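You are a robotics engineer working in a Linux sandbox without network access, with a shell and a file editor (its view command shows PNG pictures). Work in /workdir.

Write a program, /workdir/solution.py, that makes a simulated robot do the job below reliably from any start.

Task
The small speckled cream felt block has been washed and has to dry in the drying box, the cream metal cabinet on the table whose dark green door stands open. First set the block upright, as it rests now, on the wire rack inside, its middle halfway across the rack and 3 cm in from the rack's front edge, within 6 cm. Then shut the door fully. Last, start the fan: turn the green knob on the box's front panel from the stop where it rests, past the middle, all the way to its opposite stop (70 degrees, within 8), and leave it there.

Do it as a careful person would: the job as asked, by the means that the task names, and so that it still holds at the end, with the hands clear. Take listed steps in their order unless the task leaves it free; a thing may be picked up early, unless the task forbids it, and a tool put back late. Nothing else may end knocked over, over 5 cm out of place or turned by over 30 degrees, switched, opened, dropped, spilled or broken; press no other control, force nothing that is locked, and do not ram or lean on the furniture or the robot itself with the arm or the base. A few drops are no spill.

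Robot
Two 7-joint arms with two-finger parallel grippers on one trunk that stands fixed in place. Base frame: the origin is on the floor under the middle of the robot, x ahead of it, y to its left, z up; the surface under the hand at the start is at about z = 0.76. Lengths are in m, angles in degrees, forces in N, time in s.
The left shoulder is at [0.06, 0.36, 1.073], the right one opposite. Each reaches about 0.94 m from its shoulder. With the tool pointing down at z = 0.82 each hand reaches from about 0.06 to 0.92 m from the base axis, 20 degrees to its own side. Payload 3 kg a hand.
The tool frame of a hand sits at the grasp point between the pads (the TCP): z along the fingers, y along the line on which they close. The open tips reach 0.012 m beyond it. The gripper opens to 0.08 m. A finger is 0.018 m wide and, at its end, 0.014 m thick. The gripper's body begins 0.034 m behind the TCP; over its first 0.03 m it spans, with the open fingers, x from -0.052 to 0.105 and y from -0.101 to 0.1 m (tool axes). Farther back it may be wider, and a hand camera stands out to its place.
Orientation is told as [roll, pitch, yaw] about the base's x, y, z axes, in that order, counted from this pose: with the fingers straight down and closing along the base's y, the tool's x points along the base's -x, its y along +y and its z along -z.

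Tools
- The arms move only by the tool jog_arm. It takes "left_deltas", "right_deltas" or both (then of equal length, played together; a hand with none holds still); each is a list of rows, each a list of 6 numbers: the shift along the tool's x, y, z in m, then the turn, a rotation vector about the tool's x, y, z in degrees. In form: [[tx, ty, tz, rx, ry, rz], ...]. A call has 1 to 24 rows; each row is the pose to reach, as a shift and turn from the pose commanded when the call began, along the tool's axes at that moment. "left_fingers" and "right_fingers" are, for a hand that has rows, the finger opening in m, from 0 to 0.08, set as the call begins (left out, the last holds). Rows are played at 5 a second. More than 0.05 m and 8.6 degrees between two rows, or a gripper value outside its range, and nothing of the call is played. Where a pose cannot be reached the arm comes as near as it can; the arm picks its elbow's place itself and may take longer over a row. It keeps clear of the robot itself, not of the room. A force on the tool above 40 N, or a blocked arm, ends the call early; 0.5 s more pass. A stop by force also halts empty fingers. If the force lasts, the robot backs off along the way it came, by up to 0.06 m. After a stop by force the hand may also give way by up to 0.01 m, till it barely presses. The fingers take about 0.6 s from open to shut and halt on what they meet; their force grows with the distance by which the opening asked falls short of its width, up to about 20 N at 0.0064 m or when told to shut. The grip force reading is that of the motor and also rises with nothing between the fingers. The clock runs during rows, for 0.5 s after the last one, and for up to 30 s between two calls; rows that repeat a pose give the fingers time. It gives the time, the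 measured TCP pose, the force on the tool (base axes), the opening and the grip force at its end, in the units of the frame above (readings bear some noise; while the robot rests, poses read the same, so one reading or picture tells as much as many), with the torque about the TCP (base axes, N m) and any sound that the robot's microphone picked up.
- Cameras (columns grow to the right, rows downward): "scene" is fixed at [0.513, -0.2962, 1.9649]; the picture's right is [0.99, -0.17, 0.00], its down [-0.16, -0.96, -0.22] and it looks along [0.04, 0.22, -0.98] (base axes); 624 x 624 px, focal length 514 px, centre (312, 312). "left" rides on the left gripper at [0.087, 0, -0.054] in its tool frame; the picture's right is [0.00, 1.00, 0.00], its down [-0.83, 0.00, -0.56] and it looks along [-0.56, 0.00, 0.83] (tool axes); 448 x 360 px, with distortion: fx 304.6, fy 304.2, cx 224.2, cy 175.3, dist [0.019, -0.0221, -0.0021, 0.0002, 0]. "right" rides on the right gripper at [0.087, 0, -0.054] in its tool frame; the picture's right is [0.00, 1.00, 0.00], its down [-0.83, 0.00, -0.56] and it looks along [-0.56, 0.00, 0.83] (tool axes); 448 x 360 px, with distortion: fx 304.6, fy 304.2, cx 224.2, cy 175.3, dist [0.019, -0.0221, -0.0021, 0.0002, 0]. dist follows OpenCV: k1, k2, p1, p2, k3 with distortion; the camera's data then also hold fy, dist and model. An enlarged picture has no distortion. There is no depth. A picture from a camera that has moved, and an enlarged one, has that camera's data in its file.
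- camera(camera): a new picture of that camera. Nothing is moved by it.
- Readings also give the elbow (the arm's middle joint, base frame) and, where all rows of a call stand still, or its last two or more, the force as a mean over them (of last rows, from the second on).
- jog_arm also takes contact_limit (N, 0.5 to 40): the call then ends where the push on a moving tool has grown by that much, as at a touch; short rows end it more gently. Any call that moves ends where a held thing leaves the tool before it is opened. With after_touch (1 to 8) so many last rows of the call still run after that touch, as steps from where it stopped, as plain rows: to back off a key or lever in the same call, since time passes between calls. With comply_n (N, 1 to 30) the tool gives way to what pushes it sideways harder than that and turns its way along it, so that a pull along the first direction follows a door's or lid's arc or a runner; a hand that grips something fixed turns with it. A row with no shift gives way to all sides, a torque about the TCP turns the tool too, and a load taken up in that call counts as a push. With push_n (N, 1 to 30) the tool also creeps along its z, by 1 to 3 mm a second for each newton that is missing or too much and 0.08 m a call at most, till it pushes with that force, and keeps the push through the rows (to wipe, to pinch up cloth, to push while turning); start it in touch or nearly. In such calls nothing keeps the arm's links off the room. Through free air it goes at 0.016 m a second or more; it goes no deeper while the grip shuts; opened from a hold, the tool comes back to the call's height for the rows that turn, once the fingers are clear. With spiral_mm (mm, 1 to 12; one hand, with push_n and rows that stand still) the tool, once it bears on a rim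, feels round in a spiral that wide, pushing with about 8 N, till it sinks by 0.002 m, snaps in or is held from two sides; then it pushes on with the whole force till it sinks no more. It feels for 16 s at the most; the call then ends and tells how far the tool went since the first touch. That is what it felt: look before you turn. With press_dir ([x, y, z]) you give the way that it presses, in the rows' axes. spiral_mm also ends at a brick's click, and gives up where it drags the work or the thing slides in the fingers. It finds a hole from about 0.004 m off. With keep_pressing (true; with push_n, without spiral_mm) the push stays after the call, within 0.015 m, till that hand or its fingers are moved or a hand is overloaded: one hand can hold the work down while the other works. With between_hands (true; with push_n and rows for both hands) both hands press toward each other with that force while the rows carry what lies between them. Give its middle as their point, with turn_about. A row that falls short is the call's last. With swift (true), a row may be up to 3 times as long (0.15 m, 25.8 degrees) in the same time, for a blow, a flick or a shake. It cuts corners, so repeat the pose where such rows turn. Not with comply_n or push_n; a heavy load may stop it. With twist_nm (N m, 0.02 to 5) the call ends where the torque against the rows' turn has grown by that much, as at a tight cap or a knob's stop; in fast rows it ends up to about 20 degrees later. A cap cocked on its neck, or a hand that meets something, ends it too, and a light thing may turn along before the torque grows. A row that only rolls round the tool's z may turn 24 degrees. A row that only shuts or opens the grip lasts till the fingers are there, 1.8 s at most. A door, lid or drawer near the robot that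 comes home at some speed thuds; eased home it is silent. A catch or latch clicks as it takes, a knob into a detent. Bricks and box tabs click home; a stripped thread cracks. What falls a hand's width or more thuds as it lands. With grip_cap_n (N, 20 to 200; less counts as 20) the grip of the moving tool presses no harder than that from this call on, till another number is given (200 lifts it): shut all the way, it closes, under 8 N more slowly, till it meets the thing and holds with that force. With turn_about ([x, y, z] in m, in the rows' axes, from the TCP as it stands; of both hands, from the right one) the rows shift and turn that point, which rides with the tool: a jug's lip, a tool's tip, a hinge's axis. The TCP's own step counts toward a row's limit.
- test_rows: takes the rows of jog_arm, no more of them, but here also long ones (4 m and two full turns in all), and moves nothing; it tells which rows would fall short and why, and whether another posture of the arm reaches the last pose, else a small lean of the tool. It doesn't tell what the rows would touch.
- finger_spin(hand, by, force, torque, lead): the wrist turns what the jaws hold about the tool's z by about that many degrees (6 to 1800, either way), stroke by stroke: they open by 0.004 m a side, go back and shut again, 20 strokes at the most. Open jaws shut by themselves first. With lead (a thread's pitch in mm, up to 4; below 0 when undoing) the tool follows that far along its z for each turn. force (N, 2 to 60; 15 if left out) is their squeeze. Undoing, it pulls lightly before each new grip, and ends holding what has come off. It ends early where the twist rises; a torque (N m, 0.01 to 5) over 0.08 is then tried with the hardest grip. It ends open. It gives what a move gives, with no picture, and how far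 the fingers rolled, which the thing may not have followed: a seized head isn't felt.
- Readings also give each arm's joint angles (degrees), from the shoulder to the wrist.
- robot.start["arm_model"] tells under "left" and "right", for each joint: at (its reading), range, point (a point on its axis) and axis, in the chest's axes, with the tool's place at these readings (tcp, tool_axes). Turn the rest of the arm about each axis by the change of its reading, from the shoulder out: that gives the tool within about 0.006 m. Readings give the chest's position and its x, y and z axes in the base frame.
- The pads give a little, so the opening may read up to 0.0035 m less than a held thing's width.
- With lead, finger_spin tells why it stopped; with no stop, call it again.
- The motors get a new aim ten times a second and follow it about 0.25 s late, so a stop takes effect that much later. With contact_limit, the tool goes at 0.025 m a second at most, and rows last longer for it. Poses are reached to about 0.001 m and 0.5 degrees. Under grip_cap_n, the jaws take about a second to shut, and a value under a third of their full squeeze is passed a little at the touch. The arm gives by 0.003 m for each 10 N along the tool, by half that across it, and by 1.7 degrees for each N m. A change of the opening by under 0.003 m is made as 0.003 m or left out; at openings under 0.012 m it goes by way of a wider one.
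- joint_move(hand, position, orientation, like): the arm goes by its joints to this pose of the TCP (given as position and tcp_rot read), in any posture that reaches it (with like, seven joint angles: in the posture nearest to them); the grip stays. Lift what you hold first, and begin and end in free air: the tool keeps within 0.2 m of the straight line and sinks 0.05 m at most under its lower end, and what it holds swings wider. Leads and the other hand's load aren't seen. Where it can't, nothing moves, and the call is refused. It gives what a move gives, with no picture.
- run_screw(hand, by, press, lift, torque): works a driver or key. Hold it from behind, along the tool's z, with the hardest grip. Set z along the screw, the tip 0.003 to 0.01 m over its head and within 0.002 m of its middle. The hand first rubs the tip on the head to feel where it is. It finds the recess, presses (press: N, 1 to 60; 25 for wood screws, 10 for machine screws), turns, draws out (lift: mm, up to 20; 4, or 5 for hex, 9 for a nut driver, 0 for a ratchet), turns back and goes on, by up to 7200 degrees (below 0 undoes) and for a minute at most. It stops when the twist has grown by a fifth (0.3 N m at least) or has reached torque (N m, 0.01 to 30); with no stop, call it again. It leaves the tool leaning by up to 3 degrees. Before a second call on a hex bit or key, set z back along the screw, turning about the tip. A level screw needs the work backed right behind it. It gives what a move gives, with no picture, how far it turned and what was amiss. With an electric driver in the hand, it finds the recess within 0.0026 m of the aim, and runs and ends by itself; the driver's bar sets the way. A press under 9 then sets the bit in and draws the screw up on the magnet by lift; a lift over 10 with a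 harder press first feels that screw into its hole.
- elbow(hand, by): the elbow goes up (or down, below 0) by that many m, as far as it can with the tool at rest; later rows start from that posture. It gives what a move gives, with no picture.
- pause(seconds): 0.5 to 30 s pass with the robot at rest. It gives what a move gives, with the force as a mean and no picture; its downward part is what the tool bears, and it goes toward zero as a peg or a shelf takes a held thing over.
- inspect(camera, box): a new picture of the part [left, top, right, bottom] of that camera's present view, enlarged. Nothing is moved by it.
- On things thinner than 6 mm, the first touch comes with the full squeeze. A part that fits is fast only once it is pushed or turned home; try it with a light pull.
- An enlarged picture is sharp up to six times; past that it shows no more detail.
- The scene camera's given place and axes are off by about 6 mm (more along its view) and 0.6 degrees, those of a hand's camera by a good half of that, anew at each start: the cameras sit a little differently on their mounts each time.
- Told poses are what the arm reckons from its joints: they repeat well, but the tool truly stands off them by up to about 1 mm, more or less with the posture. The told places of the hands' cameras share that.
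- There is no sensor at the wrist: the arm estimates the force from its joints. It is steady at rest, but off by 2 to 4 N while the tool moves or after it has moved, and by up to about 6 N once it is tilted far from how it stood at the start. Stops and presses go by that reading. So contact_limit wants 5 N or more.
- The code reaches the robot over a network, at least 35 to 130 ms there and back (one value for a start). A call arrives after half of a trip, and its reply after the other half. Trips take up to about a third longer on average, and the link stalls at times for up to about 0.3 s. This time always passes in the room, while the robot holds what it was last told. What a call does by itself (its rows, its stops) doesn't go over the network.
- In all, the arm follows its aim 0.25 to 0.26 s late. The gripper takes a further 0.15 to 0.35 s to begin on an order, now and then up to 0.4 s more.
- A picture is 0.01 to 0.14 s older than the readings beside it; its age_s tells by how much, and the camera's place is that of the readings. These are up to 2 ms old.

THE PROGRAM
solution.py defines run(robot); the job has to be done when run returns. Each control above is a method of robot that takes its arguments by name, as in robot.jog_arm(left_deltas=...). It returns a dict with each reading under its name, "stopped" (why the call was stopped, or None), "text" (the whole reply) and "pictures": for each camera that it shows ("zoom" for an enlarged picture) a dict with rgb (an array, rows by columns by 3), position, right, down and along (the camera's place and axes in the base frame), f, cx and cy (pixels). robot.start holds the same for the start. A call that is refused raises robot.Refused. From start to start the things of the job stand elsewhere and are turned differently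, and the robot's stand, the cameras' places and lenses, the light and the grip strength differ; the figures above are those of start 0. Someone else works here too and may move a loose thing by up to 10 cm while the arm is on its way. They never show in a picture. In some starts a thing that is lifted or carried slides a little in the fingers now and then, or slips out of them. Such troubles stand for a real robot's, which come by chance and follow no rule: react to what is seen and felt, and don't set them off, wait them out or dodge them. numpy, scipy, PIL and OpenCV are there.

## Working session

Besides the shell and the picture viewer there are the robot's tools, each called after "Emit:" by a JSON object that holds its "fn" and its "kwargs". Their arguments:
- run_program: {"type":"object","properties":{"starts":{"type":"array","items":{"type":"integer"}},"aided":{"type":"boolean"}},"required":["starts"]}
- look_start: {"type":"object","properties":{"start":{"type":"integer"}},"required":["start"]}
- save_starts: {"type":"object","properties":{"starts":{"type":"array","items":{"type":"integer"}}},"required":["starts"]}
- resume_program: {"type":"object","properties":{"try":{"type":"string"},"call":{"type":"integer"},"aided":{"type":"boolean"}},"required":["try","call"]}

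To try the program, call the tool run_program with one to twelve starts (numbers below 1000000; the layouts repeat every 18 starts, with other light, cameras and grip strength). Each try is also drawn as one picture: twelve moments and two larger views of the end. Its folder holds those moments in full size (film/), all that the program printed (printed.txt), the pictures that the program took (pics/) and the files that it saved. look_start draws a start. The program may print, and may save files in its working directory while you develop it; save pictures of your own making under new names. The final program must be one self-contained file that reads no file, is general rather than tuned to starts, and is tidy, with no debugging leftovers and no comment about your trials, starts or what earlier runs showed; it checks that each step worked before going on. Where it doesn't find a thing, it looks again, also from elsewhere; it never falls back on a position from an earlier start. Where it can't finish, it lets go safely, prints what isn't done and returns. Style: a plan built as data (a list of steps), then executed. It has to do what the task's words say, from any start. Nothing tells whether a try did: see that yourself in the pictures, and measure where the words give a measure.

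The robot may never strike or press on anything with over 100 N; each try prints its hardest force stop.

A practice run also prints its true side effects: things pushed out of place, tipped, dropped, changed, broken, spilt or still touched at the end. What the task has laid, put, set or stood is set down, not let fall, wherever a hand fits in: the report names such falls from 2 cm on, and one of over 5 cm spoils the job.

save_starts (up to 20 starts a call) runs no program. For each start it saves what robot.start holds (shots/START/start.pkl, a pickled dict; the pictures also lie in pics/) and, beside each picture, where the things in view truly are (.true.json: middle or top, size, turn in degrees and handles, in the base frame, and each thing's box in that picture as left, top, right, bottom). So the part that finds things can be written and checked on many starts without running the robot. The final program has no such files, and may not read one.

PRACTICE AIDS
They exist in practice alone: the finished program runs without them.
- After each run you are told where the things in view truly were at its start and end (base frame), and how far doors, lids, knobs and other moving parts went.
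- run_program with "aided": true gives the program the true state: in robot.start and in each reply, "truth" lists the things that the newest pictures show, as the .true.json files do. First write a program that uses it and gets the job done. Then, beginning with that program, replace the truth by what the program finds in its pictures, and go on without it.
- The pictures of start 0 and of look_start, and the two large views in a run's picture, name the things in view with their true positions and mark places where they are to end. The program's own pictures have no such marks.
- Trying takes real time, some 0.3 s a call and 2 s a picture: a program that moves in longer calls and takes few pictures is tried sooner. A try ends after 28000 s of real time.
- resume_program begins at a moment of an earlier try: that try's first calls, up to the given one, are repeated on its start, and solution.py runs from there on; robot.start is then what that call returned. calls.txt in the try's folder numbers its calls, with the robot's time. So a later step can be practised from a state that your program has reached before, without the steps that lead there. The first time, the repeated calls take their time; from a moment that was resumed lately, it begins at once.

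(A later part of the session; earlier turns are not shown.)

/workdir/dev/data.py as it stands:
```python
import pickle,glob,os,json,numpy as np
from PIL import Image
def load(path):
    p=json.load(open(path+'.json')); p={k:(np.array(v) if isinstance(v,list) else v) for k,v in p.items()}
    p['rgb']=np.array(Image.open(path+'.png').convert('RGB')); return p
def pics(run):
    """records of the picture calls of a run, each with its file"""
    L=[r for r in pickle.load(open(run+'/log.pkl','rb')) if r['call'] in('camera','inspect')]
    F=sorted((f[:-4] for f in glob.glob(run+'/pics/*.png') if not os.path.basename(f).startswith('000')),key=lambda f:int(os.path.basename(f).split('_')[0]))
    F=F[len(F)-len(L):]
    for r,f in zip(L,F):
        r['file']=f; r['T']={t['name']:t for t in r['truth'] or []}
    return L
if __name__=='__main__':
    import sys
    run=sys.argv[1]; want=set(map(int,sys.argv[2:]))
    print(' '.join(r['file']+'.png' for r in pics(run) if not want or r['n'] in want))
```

```bash
cd /workdir/dev/src; cat 50_job.py
```

```text
# ----------------------------------------------------------------------------------- the job

PARKED = {"left": Pose(np.array([0.42, 0.52, 1.17]), tool_axes(0)),
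          "right": Pose(np.array([0.42, -0.36, 1.17]), tool_axes(0))}
SWEEP = [(side, Pose(np.array([0.5, y, TRAVEL_Z + 0.05]), tool_axes(0, tilt)))
         for side, y in (("right", -0.4), ("right", -0.05), ("left", 0.3)) for tilt in (5, -25)]
UPRIGHT_REACH = 0.75                # how far from its shoulder an arm works with the fingers down
CARRY_LIFT = 0.034

# Places in the box's frame.
FRONT_VIEW = ((-0.30, -0.17, 0.33), 0, 20)
DOOR_VIEW = ((-0.28, -0.15, 0.36), 30, 0)
TOP_VIEW = ((-0.11, -0.20, 0.35), 0, 6)
RELAY = (-0.40, 0.14)               # both hands reach the block here
LANE_X = -0.37                      # a hand passes the open door's end here
STAGE = (-0.07, -0.21)              # here the block is taken anew, by a hand that fits into the box
MOUTH_X, LOAD_Y = -0.045, -0.134
LOAD_HEADING, LOAD_TILT = 15, 39
PUSH_RADIUS, PUSH_HEIGHT = 0.22, 0.225


class Job:
    """The steps of the job and what they have found out so far."""

    def __init__(self, robot):
        readings = dict(robot.start)
        self.left, self.right = Arm(robot, "left", readings), Arm(robot, "right", readings)
        self.eyes = Eyes(robot)
        self.block = None
        self.failed_headings = []
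        self.leaning = False
        self.over_rack = None
        self.knob_way = None

    @property
    def box(self):
        return self.eyes.survey and self.eyes.survey.box

    # What holds already.

    def block_in_reach(self):
        centre = self.block.centre
        return self.right.reach(centre) < UPRIGHT_REACH or self.box.local(centre)[1] < RELAY[1] + 0.03

    def block_at_mouth(self):
        x, y, _ = self.box.local(self.block.centre)
        return x > STAGE[0] - 0.04 and -0.24 < y < -0.10

    def block_upright(self):
        return self.block.size == BLOCK_SIZE

    def block_placed(self):
        x, y, _ = self.box.local(self.block.centre)
        return (self.right.held_width is None and self.block_upright()
                and x > RACK_GOAL[0] - 0.018 and np.hypot(x - RACK_GOAL[0], y - RACK_GOAL[1]) < 0.035)

    # Getting about.

    def swing(self, arm, goal, posture=None):
        """Move by the joints, if the hand stays clear of the table and the box on that way."""
        posture = arm.elbow_up(goal) if posture is None else posture
        if posture is None:
            raise Setback(f"a place is beyond the {arm.side} arm's reach")
        for joints in np.linspace(arm.read("joint angles"), posture, 21)[1:]:
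            pose, _ = arm.forward(joints)
            if (np.min(hand_spheres(pose)[:, 2] - HAND[:, 3]) < TABLE_Z + 0.005
                    or self.box and self.box.clearance(pose) < 0.005):
                raise Setback(f"the {arm.side} hand's way is not free")
        arm.swing(goal, posture)

    def set_down(self, arm):
        """Lower the held block till it stands, then let go."""
        if arm.held_width is not None:
            arm.touch(at_height(arm.pose, TABLE_Z + RACK_HEIGHT * self.box.holds(arm.pose.place) + 0.011))
        arm.set_fingers(OPEN)

    def withdraw(self, arm):
        """Let go and take the hand up to travel height."""
        if arm.held_width is not None or arm.read("opening") < OPEN - 0.005:
            self.set_down(arm)
        if arm is self.right and self.leaning:
            self.lean_out()
        if arm.pose.place[2] < TRAVEL_Z - 0.02:
            arm.move(at_height(arm.pose, TRAVEL_Z), step=0.04)

    def park(self, arm):
        self.withdraw(arm)
        if np.linalg.norm(arm.pose.place - PARKED[arm.side].place) > 0.02:
            self.swing(arm, PARKED[arm.side])

    def travel(self, arm, goal):
        """Bring the hand over the goal at travel height, with the other arm out of the way."""
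        self.park(self.left if arm is self.right else self.right)
        self.withdraw(arm)
        self.swing(arm, at_height(goal, max(TRAVEL_Z, goal.place[2])))

    # Looking.

    def view_from(self, where):
        self.travel(self.right, self.box.pose(*where))
        return self.eyes.look(self.right)

    def lookouts(self, *views):
        """Ready one camera after another; yields its arm, or None for the scene camera."""
        arms = {"left": self.left, "right": self.right}
        for arm in arms.values():
            self.withdraw(arm)
            if self.block and np.linalg.norm((arm.pose.place - self.block.centre)[:2]) < 0.15:
                yield arm
        self.park(self.left)
        yield None
        self.park(self.right)
        yield None
        for side, pose in [("right", self.box.pose(*where)) for where in views] + SWEEP:
            self.travel(arms[side], pose)
            yield arms[side]

    def find_box(self):
        for arm in self.lookouts():
            if self.eyes.spot_box(arm) and self.right.elbow_up(self.box.pose(*FRONT_VIEW)) is not None:
                views = [self.view_from(FRONT_VIEW), self.view_from(DOOR_VIEW)]
                if self.eyes.measure_box(views, 0.03, doubt=10, least=150):
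                    return
            self.eyes.survey = None
        raise Setback("the drying box is not to be seen")

    def find_block(self):
        for arm in self.lookouts(FRONT_VIEW, DOOR_VIEW):
            seen = self.eyes.find_block(arm, self.block)
            if seen:
                self.block = seen
                return
        raise Setback("the felt block is not to be seen")

    def see_block(self, arm):
        """Look at the block with the hand's camera and tell how far it is from where it was."""
        seen = self.eyes.find_block(arm, self.block)
        if seen is None:
            raise Setback("the block is no longer where it was")
        moved = np.linalg.norm(seen.centre - self.block.centre)
        self.block = seen
        return moved

    # Carrying the block with the fingers down.

    def upright_grasp(self, arm):
        """The best heading and pose for taking the block from above, and its width in that grip."""
        options = []
        for quarter, skew in product(range(4), (0, -12, 12, -24, 24)):
            heading = wrap(self.block.yaw + 90 * quarter + skew)
            width = self.block.size[1 - quarter % 2]
            pose = Pose(self.block.centre + 0.003 * UP, tool_axes(heading))
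            gap = min(self.box.clearance(shifted(pose, UP * z)) for z in (0, 0.08, 0.16))
            if gap > 0.008 and -150 < arm.sign * (arm.bearing(pose.place) - heading) < 105:
                cost = (abs(wrap(heading - self.box.yaw)) / 90 + abs(skew) / 8 + 100 * max(0, 0.035 - gap)
                        + 50 * abs(width - BLOCK_SIZE[1]) + 3 * (width == BLOCK_SIZE[2])
                        + 2 * sum(abs(wrap(heading - failed, 180)) < 45 for failed in self.failed_headings))
                options.append((cost, heading, pose, width))
        if not options:
            raise Setback("there is no room for the hand at the block")
        return min(options, key=lambda option: option[0])[1:]

    def close_on_block(self, arm, width):
        opening = arm.set_fingers(0.0)
        if not width - 0.006 < opening < width + 0.003:
            arm.set_fingers(OPEN)
            raise Setback("the fingers have not closed on the block")
        arm.held_width = opening

    def take_from_above(self, arm):
        self.travel(arm, self.upright_grasp(arm)[1])
        for height in (0.18, 0.05, 0.05, 0.05):
            goal = shifted(self.upright_grasp(arm)[1], height * UP)
            if min(self.box.clearance(pose) for pose in between(arm.pose, goal, 0.02, 7)) < 0.008:
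                self.travel(arm, goal)
            arm.move(goal, step=0.04)
            if self.see_block(arm) < 0.006 and height < 0.1:
                break
        heading, grasp, width = self.upright_grasp(arm)
        if np.linalg.norm(turn_between(arm.pose.axes, grasp.axes)) > 20:
            raise Setback("the block has been turned")
        arm.move(shifted(grasp, 0.04 * UP))
        if arm.touch(grasp):
            self.failed_headings.append(heading)
            raise Setback("a finger has landed on something")
        self.close_on_block(arm, width)

    def carry(self, arm, route):
        """Take the block, carry it low along a route of (x, y, heading) and set it down."""
        self.take_from_above(arm)
        arm.move(shifted(arm.pose, CARRY_LIFT * UP), step=0.012)
        height = arm.pose.place[2] - TABLE_Z
        for x, y, heading in route:
            for part in between(arm.pose, self.box.pose((x, y, height), heading), 0.12, 32):
                self.block = self.block._replace(centre=np.r_[part.place[:2], self.block.centre[2]])
                arm.move(part, step=0.025)
        self.set_down(arm)
        arm.move(shifted(arm.pose, 0.09 * UP))
        self.see_block(arm)

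    def relay_block(self):
        x, y, _ = self.box.local(self.block.centre)
        self.carry(self.left, [(min(x, LANE_X), y, 0), (*RELAY, 0)])

    def stage_block(self):
        x, y, _ = self.box.local(self.block.centre)
        route = [(*STAGE, LOAD_HEADING)]
        if y > -0.13:
            route.insert(0, (LANE_X if y > 0 else min(x, STAGE[0]), STAGE[1], 0))
        if y > 0.05:
            route.insert(0, (LANE_X, min(y, 0.2), 0))
        self.carry(self.right, route)
        if not self.block_at_mouth():
            raise Setback("the block does not lie in front of the box")

    # Loading the block with a leaning hand.

    def leaning_pose(self, x, y, z):
        return self.box.pose((x, y, z), LOAD_HEADING, LOAD_TILT, 180)

    def gate(self):
        return self.box.pose((-0.175, -0.21, TRAVEL_Z - TABLE_Z), -20, 0, 180)

    def loading_posture(self, way):
        """The posture at the start of a way from which the arm can follow it to its end, or None."""
        twist = -35 - 0.8 * (self.box.yaw + LOAD_HEADING - self.right.bearing(way[-1].place))
        posture = self.right.solve(way[-1], [0, 60, 20, 70, twist, 5, -170 - twist], keep=[4])
        for a, b in zip(way[::-1], way[-2::-1]):
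            for pose in between(a, b, 0.04, 10):
                if posture is not None:
                    posture = self.right.solve(pose, posture, keep=range(7))
        return posture

    def lean_in(self):
        entry = self.leaning_pose(STAGE[0] - 0.058, STAGE[1] - 0.012, 0.08)
        height = RACK_HEIGHT + 0.03
        for short in (0.008, 0.014, 0.020):
            self.over_rack = self.leaning_pose(RACK_GOAL[0] - short, LOAD_Y, height)
            posture = self.loading_posture([entry, self.leaning_pose(MOUTH_X, LOAD_Y, height), self.over_rack])
            if posture is not None:
                self.travel(self.right, self.gate())
                self.swing(self.right, entry, posture)
                self.leaning = True
                return
        raise Setback("the rack is beyond the arm's reach")

    def lean_out(self):
        x, y, z = self.box.local(self.right.pose.place)
        way = [self.leaning_pose(STAGE[0] - 0.058, STAGE[1] - 0.012, 0.09)]
        if x > MOUTH_X:
            way.insert(0, self.leaning_pose(MOUTH_X - 0.01, y, 0.074))
        self.right.move(*way, step=0.02)
        self.leaning = False
        self.swing(self.right, self.gate())

    def leaning_grasp(self):
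        """The leaning hand's pose for taking the block, and its width in that grip."""
        offset = wrap(self.block.yaw - self.box.yaw - LOAD_HEADING, 90)
        heading = self.box.yaw + LOAD_HEADING + np.clip(offset, -12, 12)
        place = self.block.centre + 0.004 * UP - 0.008 * spin("z", heading)[:, 0]
        across = abs(wrap(self.block.yaw - heading, 180)) > 45
        return Pose(place, tool_axes(heading, LOAD_TILT, 180)), self.block.size[0 if across else 1]

    def over_block(self):
        """A pose short of the leaning grasp, low enough for the box, with the block in view."""
        pose = backed(self.leaning_grasp()[0], 0.055)
        return at_height(pose, min(pose.place[2], TABLE_Z + 0.075))

    def look_leaning(self):
        if not self.leaning:
            self.lean_in()
        self.right.set_fingers(OPEN)
        for _ in range(4):
            self.right.move(self.over_block(), step=0.02)
            moved = self.see_block(self.right)
            if not self.block_at_mouth():
                raise Setback("the block no longer lies in front of the box")
            if moved < 0.008:
                return

    def take_leaning(self):
        grasp, width = self.leaning_grasp()
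        self.right.move(self.over_block())
        if self.right.touch(grasp):
            raise Setback("a finger has landed on something")
        self.close_on_block(self.right, width)

    def tip_block_upright(self):
        """Roll a block that stands on a narrow face forward onto its broad one."""
        self.look_leaning()
        if self.block_upright():
            return
        self.take_leaning()
        x, y, z = self.box.local(self.right.pose.place)
        self.right.move(self.leaning_pose(x - 0.015, y, z + 0.012), self.leaning_pose(MOUTH_X, y, z + 0.012),
                        self.leaning_pose(-0.17, STAGE[1], 0.05), step=0.02)
        self.leaning = False
        self.right.move(self.box.pose((-0.17, STAGE[1], 0.05), LOAD_HEADING, -15, 180), turn=5)
        self.block = self.block._replace(centre=self.box.point((-0.17, STAGE[1], 0.014)))
        self.find_block()
        if not self.block_upright():
            raise Setback("the block still stands on a narrow face")
        self.stage_block()

    def aim_at_block(self):
        self.look_leaning()
        if not self.block_upright():
            raise Setback("the block stands on a narrow face")

    def load_block(self):
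        arm = self.right
        self.take_leaning()
        lifted = shifted(arm.pose, 0.012 * UP)
        if self.box.holds(self.block.centre):
            mouth = lifted
        else:
            mouth = self.leaning_pose(MOUTH_X, LOAD_Y, self.over_rack.place[2] - TABLE_Z)
            lifted = Pose(lifted.place + (mouth.place - lifted.place) * (0.7, 0.7, 0), lifted.axes)
        try:
            arm.move(lifted, mouth, step=0.02)
            if self.eyes.held_block_foot(arm) < TABLE_Z + RACK_HEIGHT + 0.004:
                self.set_down(arm)
                raise Setback("the block has slid in the fingers")
            if arm.touch(self.over_rack, step=0.02):
                arm.move(shifted(arm.pose, 0.005 * UP), shifted(mouth, 0.005 * UP), step=0.012)
                self.set_down(arm)
                raise Setback("the block has met something on its way in")
            self.set_down(arm)
        finally:
            self.block = self.block._replace(centre=self.under_hand(), yaw=self.box.yaw + LOAD_HEADING)
        self.look_leaning()
        if not self.block_placed():
            raise Setback("the block is not at its place on the rack")

    def under_hand(self):
        """Where the block should rest once it has left the leaning hand."""
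        centre = self.right.pose.place + 0.008 * spin("z", self.box.yaw + LOAD_HEADING)[:, 0]
        return np.r_[centre[:2], TABLE_Z + RACK_HEIGHT * self.box.holds(centre) + BLOCK_SIZE[2] / 2]

    # The door.

    def pusher(self, angle, gap=0.0, height=PUSH_HEIGHT):
        """The shut fingers' pose at the door's top rail, for a door open by this angle."""
        tilt = 40 * np.clip(1 - angle / 88, 0, 1)
        tip = 0.009 * np.cos(np.radians(tilt)) + 0.012 * np.sin(np.radians(tilt))
        return self.box.pose(door_axes(angle) @ (PUSH_RADIUS, tip + gap, height), -angle, tilt)

    def shut_door(self):
        arm = self.right
        angle = self.eyes.door_angle(self.view_from(DOOR_VIEW))
        if angle < 45:
            angle = self.eyes.door_angle(self.view_from(TOP_VIEW))
        self.travel(arm, self.pusher(angle, 0.03))
        arm.move(self.pusher(angle, 0.03, 0.27), fingers=0.0)
        try:
            if arm.touch(self.pusher(angle, 0.03), step=0.02):
                raise Setback("the hand has landed on the door")
            if angle > 6:
                arm.move(*[self.pusher(a) for a in np.r_[np.arange(angle, 20, -4), 20:6:-2.5, 6] if a <= angle])
            arm.move(self.pusher(3), step=0.003)
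            touched = arm.touch(self.pusher(0, -0.008), force=6, step=0.0015)
            gap = self.box.local(self.pusher(0).place)[0] - self.box.local(arm.pose.place)[0]
        finally:
            arm.move(shifted(arm.pose, 0.03 * np.cross(UP, arm.pose.axes[:, 1])))
        arm.move(self.pusher(0, 0.05, 0.28), fingers=OPEN)
        if not touched or gap > 0.007 or self.eyes.door_angle(self.view_from(TOP_VIEW)) > 2:
            raise Setback("the door is not shut")

    # The knob.

    def at_knob(self, distance, roll=0):
        """A level hand on the knob's axis, this far short of gripping it."""
        return self.box.pose((KNOB_FACE_X - 0.003 - distance, KNOB_Y, KNOB_Z), 0, 89.5, 180 + roll)

    def knob_posture(self, pose):
        """Elbow out if that keeps it on the robot's side of the box's end, else elbow in."""
        posture = self.right.solve(pose, [-25, 45, 10, 100, 150, 55, 0], keep=[2])
        if posture is None or self.box.local(self.right.forward(posture)[1])[1] < KNOB_Y + 0.03:
            posture = self.right.solve(pose, [55, 70, -55, 100, -155, 50, 45], keep=[2])
        if posture is None:
            raise Setback("the knob is beyond the arm's reach")
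        return posture

    def face_knob(self):
        """Turn the wrist over high above the table, then come down level in short stages."""
        arm, goal = self.right, self.at_knob(0.11)
        low = self.knob_posture(goal)
        self.travel(arm, self.box.pose((-0.25, -0.22, 0.36), 0, 20))
        high = low + (arm.read("joint angles") - low) * np.array([0.75] * 4 + [0] * 3)
        self.swing(arm, arm.forward(high)[0], high)
        stages = between(arm.pose, goal, 0.09, 30)
        for pose, seed in zip(stages, np.linspace(high, low, len(stages) + 1)[1:]):
            posture = arm.solve(pose, seed, keep=[2])
            if posture is None:
                raise Setback("the way down to the knob is beyond the arm's reach")
            self.swing(arm, pose, posture)
        if not self.eyes.measure_box([self.eyes.look(arm)], 0.008):
            raise Setback("the front panel cannot be made out")

    def read_knob(self):
        self.right.move(self.at_knob(0.05), fingers=OPEN)
        return self.eyes.knob_angle(self.eyes.look(self.right))

    def turn_knob(self):
        arm = self.right
        angle = self.read_knob()
        self.knob_way = self.knob_way or -np.sign(angle)
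        way, left_over = self.knob_way, KNOB_STOP - self.knob_way * angle
        for sweep, pace in ((left_over - 18, 2.5), (28, 1.25)) if left_over > 30 else ((left_over + 10, 1.25),):
            start = -way * sweep / 2
            arm.move(self.at_knob(0.02, start), fingers=0.05)
            if arm.touch(self.at_knob(0, start)):
                raise Setback("the hand has met something at the knob")
            try:
                if abs(arm.set_fingers(0.0) - KNOB_WIDTH) > 0.005:
                    raise Setback("the fingers have not closed on the knob")
                arm.follow(self.at_knob(0, -start), turn=pace, twist_nm=0.4)
            finally:
                arm.set_fingers(0.05)
        arm.move(backed(arm.pose, 0.02))
        if way * self.read_knob() < KNOB_STOP - 5:
            raise Setback("the knob is not at its far stop")

    def leave_knob(self):
        self.right.move(self.at_knob(0.12))

    def let_go(self):
        """Put down whatever is held and open the hands, as far as that can be done."""
        for arm in (self.right, self.left):
            try:
                self.set_down(arm)
                arm.touch(backed(arm.pose, 0.025))
            except (Setback, arm.robot.Refused):
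                arm.set_fingers(OPEN)
```

```bash
cd /workdir; cat dev/chk.py | head -70; python3 dev/chk.py 0.02 runs/013_start* 2>&1 | tail -60
```

```text
import sys,pickle
sys.path.insert(0,'/workdir/dev')
from coll import *
from data import pics
for run in sys.argv[2:]:
    L=pickle.load(open(run+'/log.pkl','rb'));O=None;door=88;q0={}
    for r in L:
        for t in r.get('truth') or []:
            if t['name']=='drying box door' and O is None: O=t['pivot']
    for r in L:
        if 'q' not in r: continue
        h=r['hand'];q=np.array(r['q']);W={}
        if 'shut_door' in r['tag'] and r['call']=='jog_arm' and 'lean_out' not in r['tag']: door=0; q0[h]=q; continue
        for t in (np.linspace(0,1,15) if r['call']=='joint_move' and h in q0 else [1]):
            qq=q0.get(h,q)*(1-t)+q*t
            for k,v in clear(qq,O,door,h,detail=float(sys.argv[1])).items():
                if k not in W or v[0]<W[k][0]: W[k]=(v[0],v[1],round(float(t),1))
        q0[h]=q
        if 'knob' in r['tag']: W.pop('handle',None)
        if W: print(run[5:],r['n'],r['tag'],r['call'][:3],q.round().astype(int),W)
013_start31 59 take_leaning:944<load_block:972 jog [ -68   67   44  102  -63    4 -185] {'table': (0.019, 'black', 1.0)}
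013_start31 60 close_on_block:824<take_leaning:946 jog [ -68   67   44  102  -63    5 -186] {'table': (0.019, 'black', 1.0)}
013_start31 63 load_block:984 jog [ -50   72   49   79  -56   17 -186] {'top': (0.014, 'l7', 1.0), 'panel': (0.018, 'hand', 1.0)}
013_start31 64 set_down:734<load_block:988 jog [ -50   73   48   78  -56   16 -186] {'panel': (0.019, 'hand', 1.0)}
013_start31 66 set_down:735<load_block:988 jog [ -50   73   48   78  -56   16 -186] {'panel': (0.019, 'hand', 1.0)}
013_start31 67 look_leaning:932<load_block:991 jog [ -50   73   48   78  -56   16 -186] {'panel': (0.019, 'hand', 1.0)}
013_start31 68 look_leaning:934<load_block:991 jog [ -55   68   48   88  -57   14 -184] {'panel': (0.017, 'hand', 1.0)}
013_start41 38 take_leaning:944<load_block:972 jog [   9   53   -8  101  -42  -17 -144] {'table': (0.019, 'black', 1.0)}
013_start41 39 close_on_block:824<take_leaning:946 jog [   9   53   -8  101  -42  -17 -144] {'table': (0.019, 'black', 1.0)}
013_start41 42 load_block:984 jog [  -1   69   19   62  -38   14 -161] {'top': (0.016, 'l7', 1.0), 'panel': (0.018, 'hand', 1.0)}
013_start41 43 set_down:734<load_block:988 jog [   0   70   19   61  -38   13 -161] {'panel': (0.019, 'hand', 1.0)}
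013_start41 45 set_down:735<load_block:988 jog [   0   70   19   61  -38   13 -161] {'panel': (0.019, 'hand', 1.0)}
013_start41 46 look_leaning:932<load_block:991 jog [   0   70   19   61  -38   13 -161] {'panel': (0.019, 'hand', 1.0)}
013_start41 47 look_leaning:934<load_block:991 jog [  -1   61   15   76  -41    8 -154] {'panel': (0.018, 'hand', 1.0)}
013_start50 41 take_leaning:944<load_block:972 jog [ -15   60   15   88  -55   -5 -152] {'table': (0.018, 'black', 1.0)}
013_start50 42 close_on_block:824<take_leaning:946 jog [ -14   60   15   88  -55   -5 -152] {'table': (0.018, 'black', 1.0)}
013_start50 45 load_block:984 jog [  -4   84   33   36  -40   26 -176] {'top': (0.019, 'l7', 1.0)}
013_start50 46 set_down:734<load_block:988 jog [  -2   88   34   31  -39   28 -178] {'panel': (0.019, 'hand', 1.0)}
013_start50 50 look_leaning:934<load_block:991 jog [ -12   72   32   60  -49   18 -164] {'panel': (0.019, 'hand', 1.0)}
013_start51 40 take_leaning:944<load_block:972 jog [   8   53   -6  102  -41  -17 -146] {'table': (0.018, 'black', 1.0)}
013_start51 41 close_on_block:824<take_leaning:946 jog [   8   52   -6  102  -41  -17 -146] {'table': (0.019, 'black', 1.0)}
013_start51 44 load_block:984 jog [   0   68   18   63  -36   13 -161] {'top': (0.017, 'l7', 1.0), 'panel': (0.018, 'hand', 1.0)}
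013_start51 45 set_down:734<load_block:988 jog [   0   70   18   62  -36   12 -161] {'panel': (0.017, 'hand', 1.0)}
013_start51 47 set_down:735<load_block:988 jog [   0   70   18   62  -36   13 -161] {'panel': (0.018, 'hand', 1.0)}
013_start51 48 look_leaning:932<load_block:991 jog [   0   70   18   62  -36   13 -161] {'panel': (0.018, 'hand', 1.0)}
013_start51 49 look_leaning:934<load_block:991 jog [  -1   60   14   77  -39    6 -156] {'panel': (0.016, 'hand', 1.0)}
013_start52 57 take_leaning:944<load_block:972 jog [ -12   52    6  103  -46  -16 -157] {'table': (0.019, 'black', 1.0)}
013_start52 58 close_on_block:824<take_leaning:946 jog [ -12   52    6  103  -46  -16 -157] {'table': (0.019, 'black', 1.0)}
013_start52 61 load_block:984 jog [ -13   67   26   69  -40   12 -169] {'top': (0.014, 'l7', 1.0), 'panel': (0.017, 'hand', 1.0)}
013_start52 62 set_down:734<load_block:988 jog [ -13   69   25   68  -40   11 -168] {'panel': (0.018, 'hand', 1.0)}
013_start52 64 set_down:735<load_block:988 jog [ -13   69   25   68  -40   11 -168] {'panel': (0.018, 'hand', 1.0)}
013_start52 65 look_leaning:932<load_block:991 jog [ -13   69   25   68  -40   11 -168] {'panel': (0.018, 'hand', 1.0)}
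013_start52 66 look_leaning:934<load_block:991 jog [ -15   60   23   81  -42    6 -164] {'panel': (0.015, 'hand', 1.0)}
013_start54 41 take_leaning:944<load_block:972 jog [  -7   57   12   95  -15   -9 -184] {'table': (0.018, 'black', 1.0)}
013_start54 42 close_on_block:824<take_leaning:946 jog [  -8   57   12   95  -15   -9 -184] {'table': (0.019, 'black', 1.0)}
013_start54 52 take_leaning:944<load_block:972 jog [   3   62    7   82  -16   -3 -175] {'table': (0.02, 'black', 1.0)}
013_start54 53 close_on_block:824<take_leaning:946 jog [   3   62    7   82  -16   -3 -174] {'table': (0.02, 'black', 1.0)}
013_start54 63 take_leaning:944<load_block:972 jog [   2   62    7   84  -20   -4 -171] {'table': (0.019, 'black', 1.0)}
013_start54 64 close_on_block:824<take_leaning:946 jog [   2   62    7   84  -20   -4 -171] {'table': (0.018, 'black', 1.0)}
013_start54 67 load_block:984 jog [   4   87   16   26  -13   29 -186] {'top': (0.015, 'l7', 1.0), 'panel': (0.018, 'hand', 1.0)}
013_start54 68 set_down:734<load_block:988 jog [   4   87   16   26  -13   29 -186] {'top': (0.015, 'l7', 1.0), 'panel': (0.018, 'hand', 1.0)}
013_start54 69 look_leaning:932<aim_at_block:966 jog [   4   87   16   26  -13   29 -186] {'top': (0.015, 'l7', 1.0), 'panel': (0.018, 'hand', 1.0)}
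013_start54 70 look_leaning:934<aim_at_block:966 jog [  -3   69   18   61  -25   14 -175] {'panel': (0.019, 'hand', 1.0)}
013_start57 58 take_leaning:944<load_block:972 jog [  -8   43    1  127  -28  -30 -173] {'table': (0.02, 'black', 1.0)}
013_start57 59 close_on_block:824<take_leaning:946 jog [  -8   43    1  127  -28  -30 -173] {'table': (0.02, 'black', 1.0)}
013_start57 62 load_block:984 jog [  -6   49   10  100  -27   -7 -169] {'top': (0.012, 'l7', 1.0), 'panel': (0.016, 'hand', 1.0)}
013_start57 63 set_down:734<load_block:988 jog [  -5   50    9  100  -27   -8 -169] {'panel': (0.016, 'hand', 1.0)}
013_start57 65 set_down:735<load_block:988 jog [  -5   50    9  100  -27   -7 -169] {'top': (0.019, 'l7', 1.0), 'panel': (0.016, 'hand', 1.0)}
013_start57 66 look_leaning:932<load_block:991 jog [  -5   50    9  100  -27   -7 -169] {'top': (0.019, 'l7', 1.0), 'panel': (0.016, 'hand', 1.0)}
013_start57 67 look_leaning:934<load_block:991 jog [  -4   44    6  109  -28  -12 -167] {'panel': (0.013, 'hand', 1.0)}
013_start62 74 take_leaning:944<load_block:972 jog [  19   50  -18  110  -38  -24 -141] {'table': (0.018, 'black', 1.0)}
013_start62 75 close_on_block:824<take_leaning:946 jog [  19   50  -18  110  -38  -24 -141] {'table': (0.019, 'black', 1.0)}
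013_start62 78 load_block:984 jog [   0   69   18   62  -36   14 -162] {'top': (0.015, 'l7', 1.0), 'panel': (0.018, 'hand', 1.0)}
013_start62 79 set_down:734<load_block:988 jog [   0   70   18   61  -36   13 -162] {'panel': (0.019, 'hand', 1.0)}
013_start62 81 set_down:735<load_block:988 jog [   0   70   17   61  -36   13 -162] {'panel': (0.018, 'hand', 1.0)}
013_start62 82 look_leaning:932<load_block:991 jog [   0   70   17   61  -36   13 -162] {'panel': (0.018, 'hand', 1.0)}
013_start62 83 look_leaning:934<load_block:991 jog [  -1   61   15   76  -38    7 -156] {'panel': (0.017, 'hand', 1.0)}
```

```bash
cd /workdir; cut -c1-230 runs/013_start54/log.txt | sed -n 1,140p
```

```text
  1 withdraw:744<lookouts:767          jog t=1 l [0.649 0.134 1.09 ] [16 14  5 98 -1 69 22] F[-0.6, -0.4, -0.3] op 0.0800 
  2 swing:729<park:749                 joi t=4 l [0.421 0.52  1.171] [-23 -30  -1 134   0  76 -24] F[2.0, 0.9, 0.5] op 0.0800 
  3 find_box:780                       camera {'camera': 'scene'}
      EYES spot_box True [0.89, -0.085, 4.0, 92.0] n[] mount [0.0, 0.0, 0.0, 0.0, 0.0, 0.0] ERR [-6.0, -3.0, 4.0, 4.0]
  4 swing:729<travel:755               joi t=6 r [ 0.602 -0.275  1.09 ] [  6  -9   4 133  -2  37   6] F[1.3, 0.1, -0.4] op 0.0800 
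  5 view_from:761<find_box:781         camera {'camera': 'right'}
  6 swing:729<travel:755               joi t=8 r [ 0.621 -0.254  1.12 ] [  8   2   3 108   0  69 -23] F[1.6, 0.3, 0.5] op 0.0800 
  7 view_from:761<find_box:781         camera {'camera': 'right'}
      EYES measure_box True [0.898, -0.082, 0.146, 88.073] n[235] mount [1.1, -1.3, -2.4, -0.1, -0.0, 0.0] ERR [1.9, 0.5, 0.1, 0.1]
  8 find_block:789                     camera {'camera': 'scene'}
  9 find_block:789                     inspect {'camera': 'scene', 'box': [145, 259, 249, 363]}
      EYES find_block [0.392 0.241 0.774] yaw 96  local [-0.506  0.323  0.014] ERR [-1. -8.  0.] 1 tilt 0
 10 swing:729<travel:755               joi t=11 r [0.392 0.241 1.09 ] [59 25  3 82 -1 74 55] F[0.0, 0.8, -0.2] op 0.0800 
 11 take_from_above:836<carry:850      jog t=13 r [0.391 0.24  0.957] [60 30  1 93 -1 57 55] F[0.4, -0.4, 1.1] op 0.0800 
 12 see_block:797<take_from_above:837  camera {'camera': 'right'}
 13 see_block:797<take_from_above:837  inspect {'camera': 'right', 'box': [105, 0, 368, 212]}
      EYES find_block [0.393 0.248 0.774] yaw 96  local [-0.504  0.33   0.014] ERR [-0. -1.  0.] 1 tilt 0
 14 take_from_above:836<carry:850      jog t=15 r [0.393 0.248 0.828] [60 43  1 92 -1 45 56] F[0.4, -1.3, 0.9] op 0.0800 
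 15 see_block:797<take_from_above:837  camera {'camera': 'right'}
      EYES find_block [0.393 0.247 0.774] yaw 96  local [-0.504  0.33   0.014] ERR [-0. -2.  0.] 1 tilt 0
 16 take_from_above:842<carry:850      jog t=16 r [0.392 0.247 0.816] [60 44  1 92 -1 44 56] F[1.1, 0.5, -0.5] op 0.0800 
 17 take_from_above:843<carry:850      jog t=18 r [0.393 0.247 0.777] [60 48  1 91 -2 41 56] F[2.4, -0.2, 0.7] op 0.0800 
 18 close_on_block:824<take_from_above:846 jog t=20 r [0.393 0.247 0.777] [60 48  1 91 -2 41 57] F[1.7, -0.1, -0.1] op 0.0496 
 19 carry:851<stage_block:872          jog t=21 r [0.393 0.247 0.81 ] [60 45  1 92 -2 44 57] F[1.3, 0.6, 0.8] op 0.0496 
 20 carry:856<stage_block:872          jog t=22 r [0.461 0.183 0.811] [53 42  0 97  0 41 50] F[-1.2, 0.7, -0.5] op 0.0496 
 21 carry:856<stage_block:872          jog t=24 r [0.527 0.117 0.81 ] [46 41 -1 99  1 40 45] F[0.7, 0.5, 0.1] op 0.0496 
 22 carry:856<stage_block:872          jog t=25 r [0.527 0.015 0.81 ] [ 40  32  -1 116   2  32  38] F[0.4, 0.3, -0.9] op 0.0496 
 23 carry:856<stage_block:872          jog t=27 r [ 0.529 -0.088  0.81 ] [ 32  25  -2 128   2  27  28] F[0.8, 0.3, -0.4] op 0.0496 
 24 carry:856<stage_block:872          jog t=28 r [ 0.528 -0.19   0.81 ] [ 24  20  -4 137   3  22  18] F[1.0, 0.1, -0.4] op 0.0496 
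 25 carry:856<stage_block:872          jog t=30 r [ 0.528 -0.292  0.811] [ 14  18  -5 142   4  20   5] F[1.2, -0.2, 0.1] op 0.0496 
 26 carry:856<stage_block:872          jog t=32 r [ 0.628 -0.293  0.81 ] [ 13  29  -6 122   5  30  -2] F[0.4, -0.4, 0.3] op 0.0496 
 27 carry:856<stage_block:872          jog t=33 r [ 0.728 -0.291  0.811] [ 9 42 -4 98  4 41 -7] F[0.1, 1.4, 1.3] op 0.0496 
 28 carry:856<stage_block:872          jog t=35 r [ 0.828 -0.292  0.811] [  7  60  -3  62   3  57 -11] F[0.1, -0.1, -0.2] op 0.0496 
 29 set_down:734<carry:857             jog t=37 r [ 0.829 -0.292  0.778] [  7  64  -3  60   3  56 -11] F[0.7, 0.6, 1.4] op 0.0496 ['stopped in row 6 (right hand): the force on the tool changed by as muc']
 30 pause op 0.08 0.0496
 31 set_down:735<carry:857             jog t=39 r [ 0.828 -0.292  0.778] [  7  64  -3  60   3  56 -11] F[0.5, 0.6, 0.4] op 0.0797 
 32 carry:858<stage_block:872          jog t=40 r [ 0.828 -0.292  0.867] [  7  55  -3  63   3  62 -11] F[-0.2, 0.2, -1.2] op 0.0797 
 33 see_block:797<carry:859            camera {'camera': 'right'}
      EYES find_block [ 0.829 -0.293  0.774] yaw 105  local [-0.069 -0.212  0.014] ERR [ 1. -1.  0.] -0 tilt 0
 34 withdraw:744<travel:754            jog t=43 r [ 0.828 -0.292  1.09 ] [  6  55  -2  31   2  94 -10] F[0.5, 0.0, -0.5] op 0.0797 
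 35 swing:729<travel:755               joi t=47 r [ 0.723 -0.292  1.09 ] [   3   20    3   88   -1   71 -154] F[1.5, 0.8, 0.1] op 0.0797 
 36 swing:729<lean_in:902              joi t=50 r [ 0.77  -0.304  0.84 ] [ -11   43   14  112  -14  -11 -185] F[1.8, 1.3, -0.1] op 0.0797 
 37 look_leaning:932<aim_at_block:966  jog t=51 r [ 0.77  -0.304  0.84 ] [ -11   43   14  112  -14  -11 -185] F[2.0, 1.8, 0.1] op 0.0797 
 38 look_leaning:934<aim_at_block:966  jog t=52 r [ 0.788 -0.304  0.82 ] [ -10   48   13  106  -14  -11 -185] F[1.0, 0.3, -0.3] op 0.0797 
 39 see_block:797<look_leaning:935     camera {'camera': 'right'}
      EYES find_block [ 0.827 -0.29   0.774] yaw 105  local [-0.072 -0.208  0.014] ERR [-1.  2.  0.] 0 tilt 0
 40 take_leaning:943<load_block:972    jog t=53 r [ 0.785 -0.301  0.821] [ -10   47   13  107  -14  -11 -185] F[2.0, -0.3, -1.3] op 0.0797 
 41 take_leaning:944<load_block:972    jog t=56 r [ 0.819 -0.291  0.777] [  -7   57   12   95  -15   -9 -184] F[1.6, -0.2, -0.2] op 0.0797 
 42 close_on_block:824<take_leaning:946 jog t=57 r [ 0.82  -0.292  0.778] [  -8   57   12   95  -15   -9 -184] F[1.4, -0.6, -0.6] op 0.0496 
 43 load_block:980                     jog t=59 r [ 0.853 -0.216  0.832] [   2   55    8   87  -13    0 -178] F[1.0, 0.1, -0.3] op 0.0496 
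 44 load_block:981                     camera {'camera': 'right'}
      EYES held_block_foot 0.802 truth [0.802, 0.832]
 45 set_down:734<load_block:982        jog t=62 r [ 0.854 -0.215  0.79 ] [   3   61    7   83  -14   -2 -177] F[1.8, -0.3, 0.0] op 0.0496 ['stopped in row 7 (right hand): the force on the tool changed by as muc']
 46 pause op 0.08 0.0496
 47 set_down:735<load_block:982        jog t=64 r [ 0.854 -0.216  0.79 ] [   3   61    7   83  -14   -2 -176] F[1.6, 0.7, -0.3] op 0.0797 
      PRINT Could not set the block on the rack: the block has slid in the fingers.
 48 look_leaning:932<aim_at_block:966  jog t=65 r [ 0.854 -0.216  0.79 ] [   3   61    7   83  -14   -2 -176] F[1.5, 0.6, -0.2] op 0.0797 
 49 look_leaning:934<aim_at_block:966  jog t=66 r [ 0.82  -0.225  0.821] [   2   52    6   96  -15   -6 -175] F[1.3, 1.2, -0.7] op 0.0797 
 50 see_block:797<look_leaning:935     camera {'camera': 'right'}
      EYES find_block [ 0.86  -0.211  0.774] yaw 105  local [-0.039 -0.129  0.014] ERR [-1.  2.  0.] 1 tilt 0
 51 take_leaning:943<load_block:972    jog t=68 r [ 0.819 -0.221  0.82 ] [   2   52    7   96  -16   -6 -175] F[1.0, 0.7, -1.4] op 0.0797 
 52 take_leaning:944<load_block:972    jog t=71 r [ 0.852 -0.213  0.778] [   3   62    7   82  -16   -3 -175] F[1.5, 0.1, -0.3] op 0.0797 
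 53 close_on_block:824<take_leaning:946 jog t=72 r [ 0.852 -0.213  0.779] [   3   62    7   82  -16   -3 -174] F[1.9, -0.4, 0.2] op 0.0496 
 54 load_block:980                     jog t=74 r [ 0.853 -0.216  0.832] [   2   55    8   86  -17    0 -174] F[0.9, 0.4, -0.7] op 0.0502 
 55 load_block:981                     camera {'camera': 'right'}
      EYES held_block_foot 0.787 truth [0.783, 0.823]
 56 set_down:734<load_block:982        jog t=76 r [ 0.854 -0.216  0.808] [   2   59    8   84  -18   -2 -173] F[1.2, 0.3, 0.9] op 0.0490 ['stopped in row 5 (right hand): the force on the tool changed by as muc']
 57 pause op 0.08 0.049
 58 set_down:735<load_block:982        jog t=78 r [ 0.854 -0.216  0.808] [   2   59    8   84  -18   -2 -173] F[1.1, 0.6, 0.9] op 0.0800 
      PRINT Could not set the block on the rack: the block has slid in the fingers.
 59 look_leaning:932<aim_at_block:966  jog t=79 r [ 0.854 -0.216  0.808] [   2   59    8   84  -18   -2 -173] F[1.2, 0.5, 0.7] op 0.0800 
 60 look_leaning:934<aim_at_block:966  jog t=80 r [ 0.82  -0.226  0.821] [   2   52    6   96  -19   -6 -172] F[1.6, 0.6, -0.9] op 0.0800 
 61 see_block:797<look_leaning:935     camera {'camera': 'right'}
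      EYES find_block [ 0.854 -0.214  0.774] yaw 105  local [-0.044 -0.132  0.014] ERR [-1.  2.  0.] -0 tilt 0
 62 take_leaning:943<load_block:972    jog t=81 r [ 0.813 -0.224  0.821] [   3   51    6   97  -19   -7 -171] F[2.3, 0.6, -0.7] op 0.0800 
 63 take_leaning:944<load_block:972    jog t=84 r [ 0.846 -0.216  0.778] [   2   62    7   84  -20   -4 -171] F[1.0, 0.3, -0.5] op 0.0800 
 64 close_on_block:824<take_leaning:946 jog t=86 r [ 0.846 -0.216  0.778] [   2   62    7   84  -20   -4 -171] F[0.8, 0.5, -0.5] op 0.0496 
 65 load_block:980                     jog t=87 r [ 0.853 -0.215  0.831] [   1   56    9   86  -21    0 -171] F[2.1, 0.2, -0.8] op 0.0496 
 66 load_block:981                     camera {'camera': 'right'}
      EYES held_block_foot 0.814 truth [0.814, 0.842]
 67 load_block:984                     jog t=92 r [ 0.953 -0.216  0.833] [   4   87   16   26  -13   29 -186] F[0.4, 0.4, 0.6] op 0.0496 
 68 set_down:734<load_block:988        jog t=93 r [ 0.953 -0.216  0.832] [   4   87   16   26  -13   29 -186] F[0.5, -0.1, 0.2] op 0.0496 ['right hand out of reach, approached as far as the arm can: row 1 (row ']
      PRINT Could not set the block on the rack: the right hand has fallen short.
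 69 look_leaning:932<aim_at_block:966  jog t=94 r [ 0.953 -0.216  0.832] [   4   87   16   26  -13   29 -186] F[0.3, 0.2, 0.3] op 0.0797 
 70 look_leaning:934<aim_at_block:966  jog t=95 r [ 0.92  -0.224  0.835] [  -3   69   18   61  -25   14 -175] F[1.0, 0.5, -1.2] op 0.0797 
 71 see_block:797<look_leaning:935     camera {'camera': 'right'}
      EYES find_block [ 0.961 -0.211  0.816] yaw 106  local [ 0.063 -0.13   0.056] ERR [-1.  3.  0.] 1 tilt 0
 72 lean_out:912<withdraw:742          jog t=98 r [ 0.77  -0.305  0.85 ] [ -12   42   11  110  -35  -11 -165] F[1.4, 0.6, -0.4] op 0.0797 
 73 swing:729<lean_out:914             joi t=101 r [ 0.724 -0.292  1.09 ] [   4   21    2   88   -1   72 -154] F[1.0, 0.4, -0.2] op 0.0797 
 74 swing:729<travel:755               joi t=105 r [ 0.619 -0.232  1.12 ] [ 16   2  -3 108   0  69 -18] F[0.1, -0.5, -0.1] op 0.0797 
 75 view_from:761<shut_door:1010       camera {'camera': 'right'}
      EYES door_angle 87.8 truth 88.0
 76 swing:729<travel:755               joi t=110 r [ 0.676 -0.051  1.089] [ 32  26  -6  80   3  74 113] F[1.3, 0.9, 0.0] op 0.0797 
 77 shut_door:1014                     jog t=111 r [ 0.677 -0.052  1.031] [ 32  27  -6  87   3  66 112] F[-0.2, 0.1, 0.6] op 0.0000 
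 78 shut_door:1016                     jog t=114 r [ 0.677 -0.052  0.986] [ 32  29  -6  90   3  61 112] F[0.5, 0.6, 0.4] op 0.0000 
 79 shut_door:1019                     jog t=119 r [ 0.861 -0.299  0.985] [  4  38  -1  90 -20  16  28] F[0.7, 1.4, -0.7] op 0.0000 
 80 shut_door:1020                     jog t=120 r [ 0.873 -0.3    0.984] [  1  40   3  88 -19  15  22] F[2.1, 0.5, 0.7] op 0.0000 ['heard: click']
 81 shut_door:1021                     jog t=122 r [ 0.882 -0.301  0.985] [  0  41   4  86 -19  14  20] F[1.1, 0.0, 0.6] op 0.0000 ['stopped in row 9 (right hand): the force on the tool changed by as muc']
 82 shut_door:1024                     jog t=124 r [ 0.851 -0.301  0.986] [  1  36   2  95 -20  10  22] F[0.1, 0.3, -0.8] op 0.0000 
 83 shut_door:1025                     jog t=124 r [ 0.834 -0.302  1.04 ] [ -2  28   6  99 -18  13  18] F[1.3, 0.8, -0.5] op 0.0800 
 84 withdraw:744<travel:754            jog t=126 r [ 0.834 -0.301  1.089] [ -3  25   8  97 -16  19  16] F[1.8, -0.3, -0.5] op 0.0800 
 85 swing:729<travel:755               joi t=128 r [ 0.788 -0.282  1.109] [ 6 30  0 71 -1 72  6] F[0.3, -0.3, 0.4] op 0.0800 
 86 view_from:761<shut_door:1026       camera {'camera': 'right'}
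      EYES door_angle 0.0 truth -0.0
 87 swing:729<travel:755               joi t=131 r [ 0.648 -0.302  1.12 ] [  6  -4   0 122  -3  42   8] F[1.2, 0.4, -0.3] op 0.0800 
 88 swing:729<face_knob:1050           joi t=135 r [ 0.769 -0.356  1.069] [  18   18  -14  119 -156   55   56] F[3.3, -0.3, -2.0] op 0.0800 
 89 swing:729<face_knob:1056           joi t=137 r [ 0.771 -0.372  0.994] [  54   43  -56  118 -159   54   65] F[4.4, 0.0, -1.5] op 0.0800 
 90 swing:729<face_knob:1056           joi t=139 r [ 0.774 -0.388  0.916] [  59   66  -62  115 -158   55   65] F[1.7, 0.3, -1.4] op 0.0800 
 91 swing:729<face_knob:1056           joi t=140 r [ 0.775 -0.404  0.84 ] [  58   82  -62  110 -157   56   55] F[1.9, 1.1, -1.4] op 0.0800 
 92 face_knob:1057                     camera {'camera': 'right'}
      EYES measure_box True [0.897, -0.081, 0.171, 0.3] n[64] mount [1.7, -1.9, -2.7, -0.1, -0.1, 0.0] ERR [1.0, 0.9, 0.2, 0.3]
 93 read_knob:1061<turn_knob:1066      jog t=141 r [ 0.833 -0.403  0.84 ] [  50   83  -62   96 -158   50   52] F[2.2, 1.4, -0.1] op 0.0800 
 94 read_knob:1062<turn_knob:1066      camera {'camera': 'right'}
      EYES measure_box True [0.898, -0.081, 0.047, 0.169] n[69] mount [2.3, -1.5, -2.5, -0.1, -0.1, 0.1] ERR [1.6, 0.7, 0.0, 0.2]
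      EYES knob_angle -33.8 truth -35.0
 95 turn_knob:1071                     jog t=143 r [ 0.864 -0.403  0.84 ] [  47   88  -65   86 -157   44   29] F[2.4, 0.2, -1.2] op 0.0499 
 96 turn_knob:1072                     jog t=145 r [ 0.883 -0.404  0.84 ] [  44   89  -65   80 -156   42   27] F[2.6, -0.3, -0.9] op 0.0499 
 97 turn_knob:1075                     jog t=146 r [ 0.883 -0.404  0.84 ] [  44   89  -65   80 -156   42   27] F[0.2, -2.2, 0.6] op 0.0316 
 98 turn_knob:1077                     jog t=153 r [ 0.883 -0.404  0.84 ] [  36   76  -52   82 -164   46   66] F[0.9, -3.8, -2.0] op 0.0316 
 99 turn_knob:1079                     jog t=154 r [ 0.883 -0.404  0.84 ] [  36   76  -52   82 -164   46   66] F[3.0, 0.7, -2.0] op 0.0505 
100 turn_knob:1071                     jog t=156 r [ 0.864 -0.402  0.84 ] [  46   85  -62   87 -158   45   37] F[3.0, -0.7, -1.4] op 0.0505 
101 turn_knob:1072                     jog t=158 r [ 0.884 -0.404  0.84 ] [  42   86  -62   81 -158   43   36] F[2.4, -0.5, -0.4] op 0.0505 
102 turn_knob:1075                     jog t=159 r [ 0.884 -0.404  0.84 ] [  42   86  -62   81 -158   43   36] F[2.4, -2.1, 1.6] op 0.0316 
103 turn_knob:1077                     jog t=166 r [ 0.884 -0.404  0.84 ] [  38   80  -56   81 -162   45   54] F[3.9, -0.7, 0.0] op 0.0316 ['stopped in row 23 (right hand): the torque grew by the amount asked; t']
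104 turn_knob:1079                     jog t=167 r [ 0.884 -0.404  0.84 ] [  38   80  -56   81 -162   45   54] F[3.5, 0.6, -0.6] op 0.0496 
105 turn_knob:1080                     jog t=167 r [ 0.863 -0.405  0.84 ] [  41   78  -56   88 -162   48   55] F[3.0, 0.3, -1.2] op 0.0496 
106 read_knob:1061<turn_knob:1081      jog t=169 r [ 0.834 -0.403  0.84 ] [  48   79  -59   96 -160   51   47] F[2.6, -0.1, -0.3] op 0.0797 
107 read_knob:1062<turn_knob:1081      camera {'camera': 'right'}
      EYES measure_box True [0.898, -0.082, -0.054, 0.069] n[61] mount [2.8, -1.3, -2.3, -0.0, -0.2, 0.2] ERR [2.0, 0.5, -0.1, 0.1]
      EYES knob_angle 33.8 truth 34.8
108 leave_knob:1085                    jog t=170 r [ 0.763 -0.403  0.84 ] [  57   76  -59  113 -159   58   51] F[2.1, -0.4, -1.0] op 0.0797 
      PRINT The block is on the rack, the door is shut and the knob is at its far stop.
```

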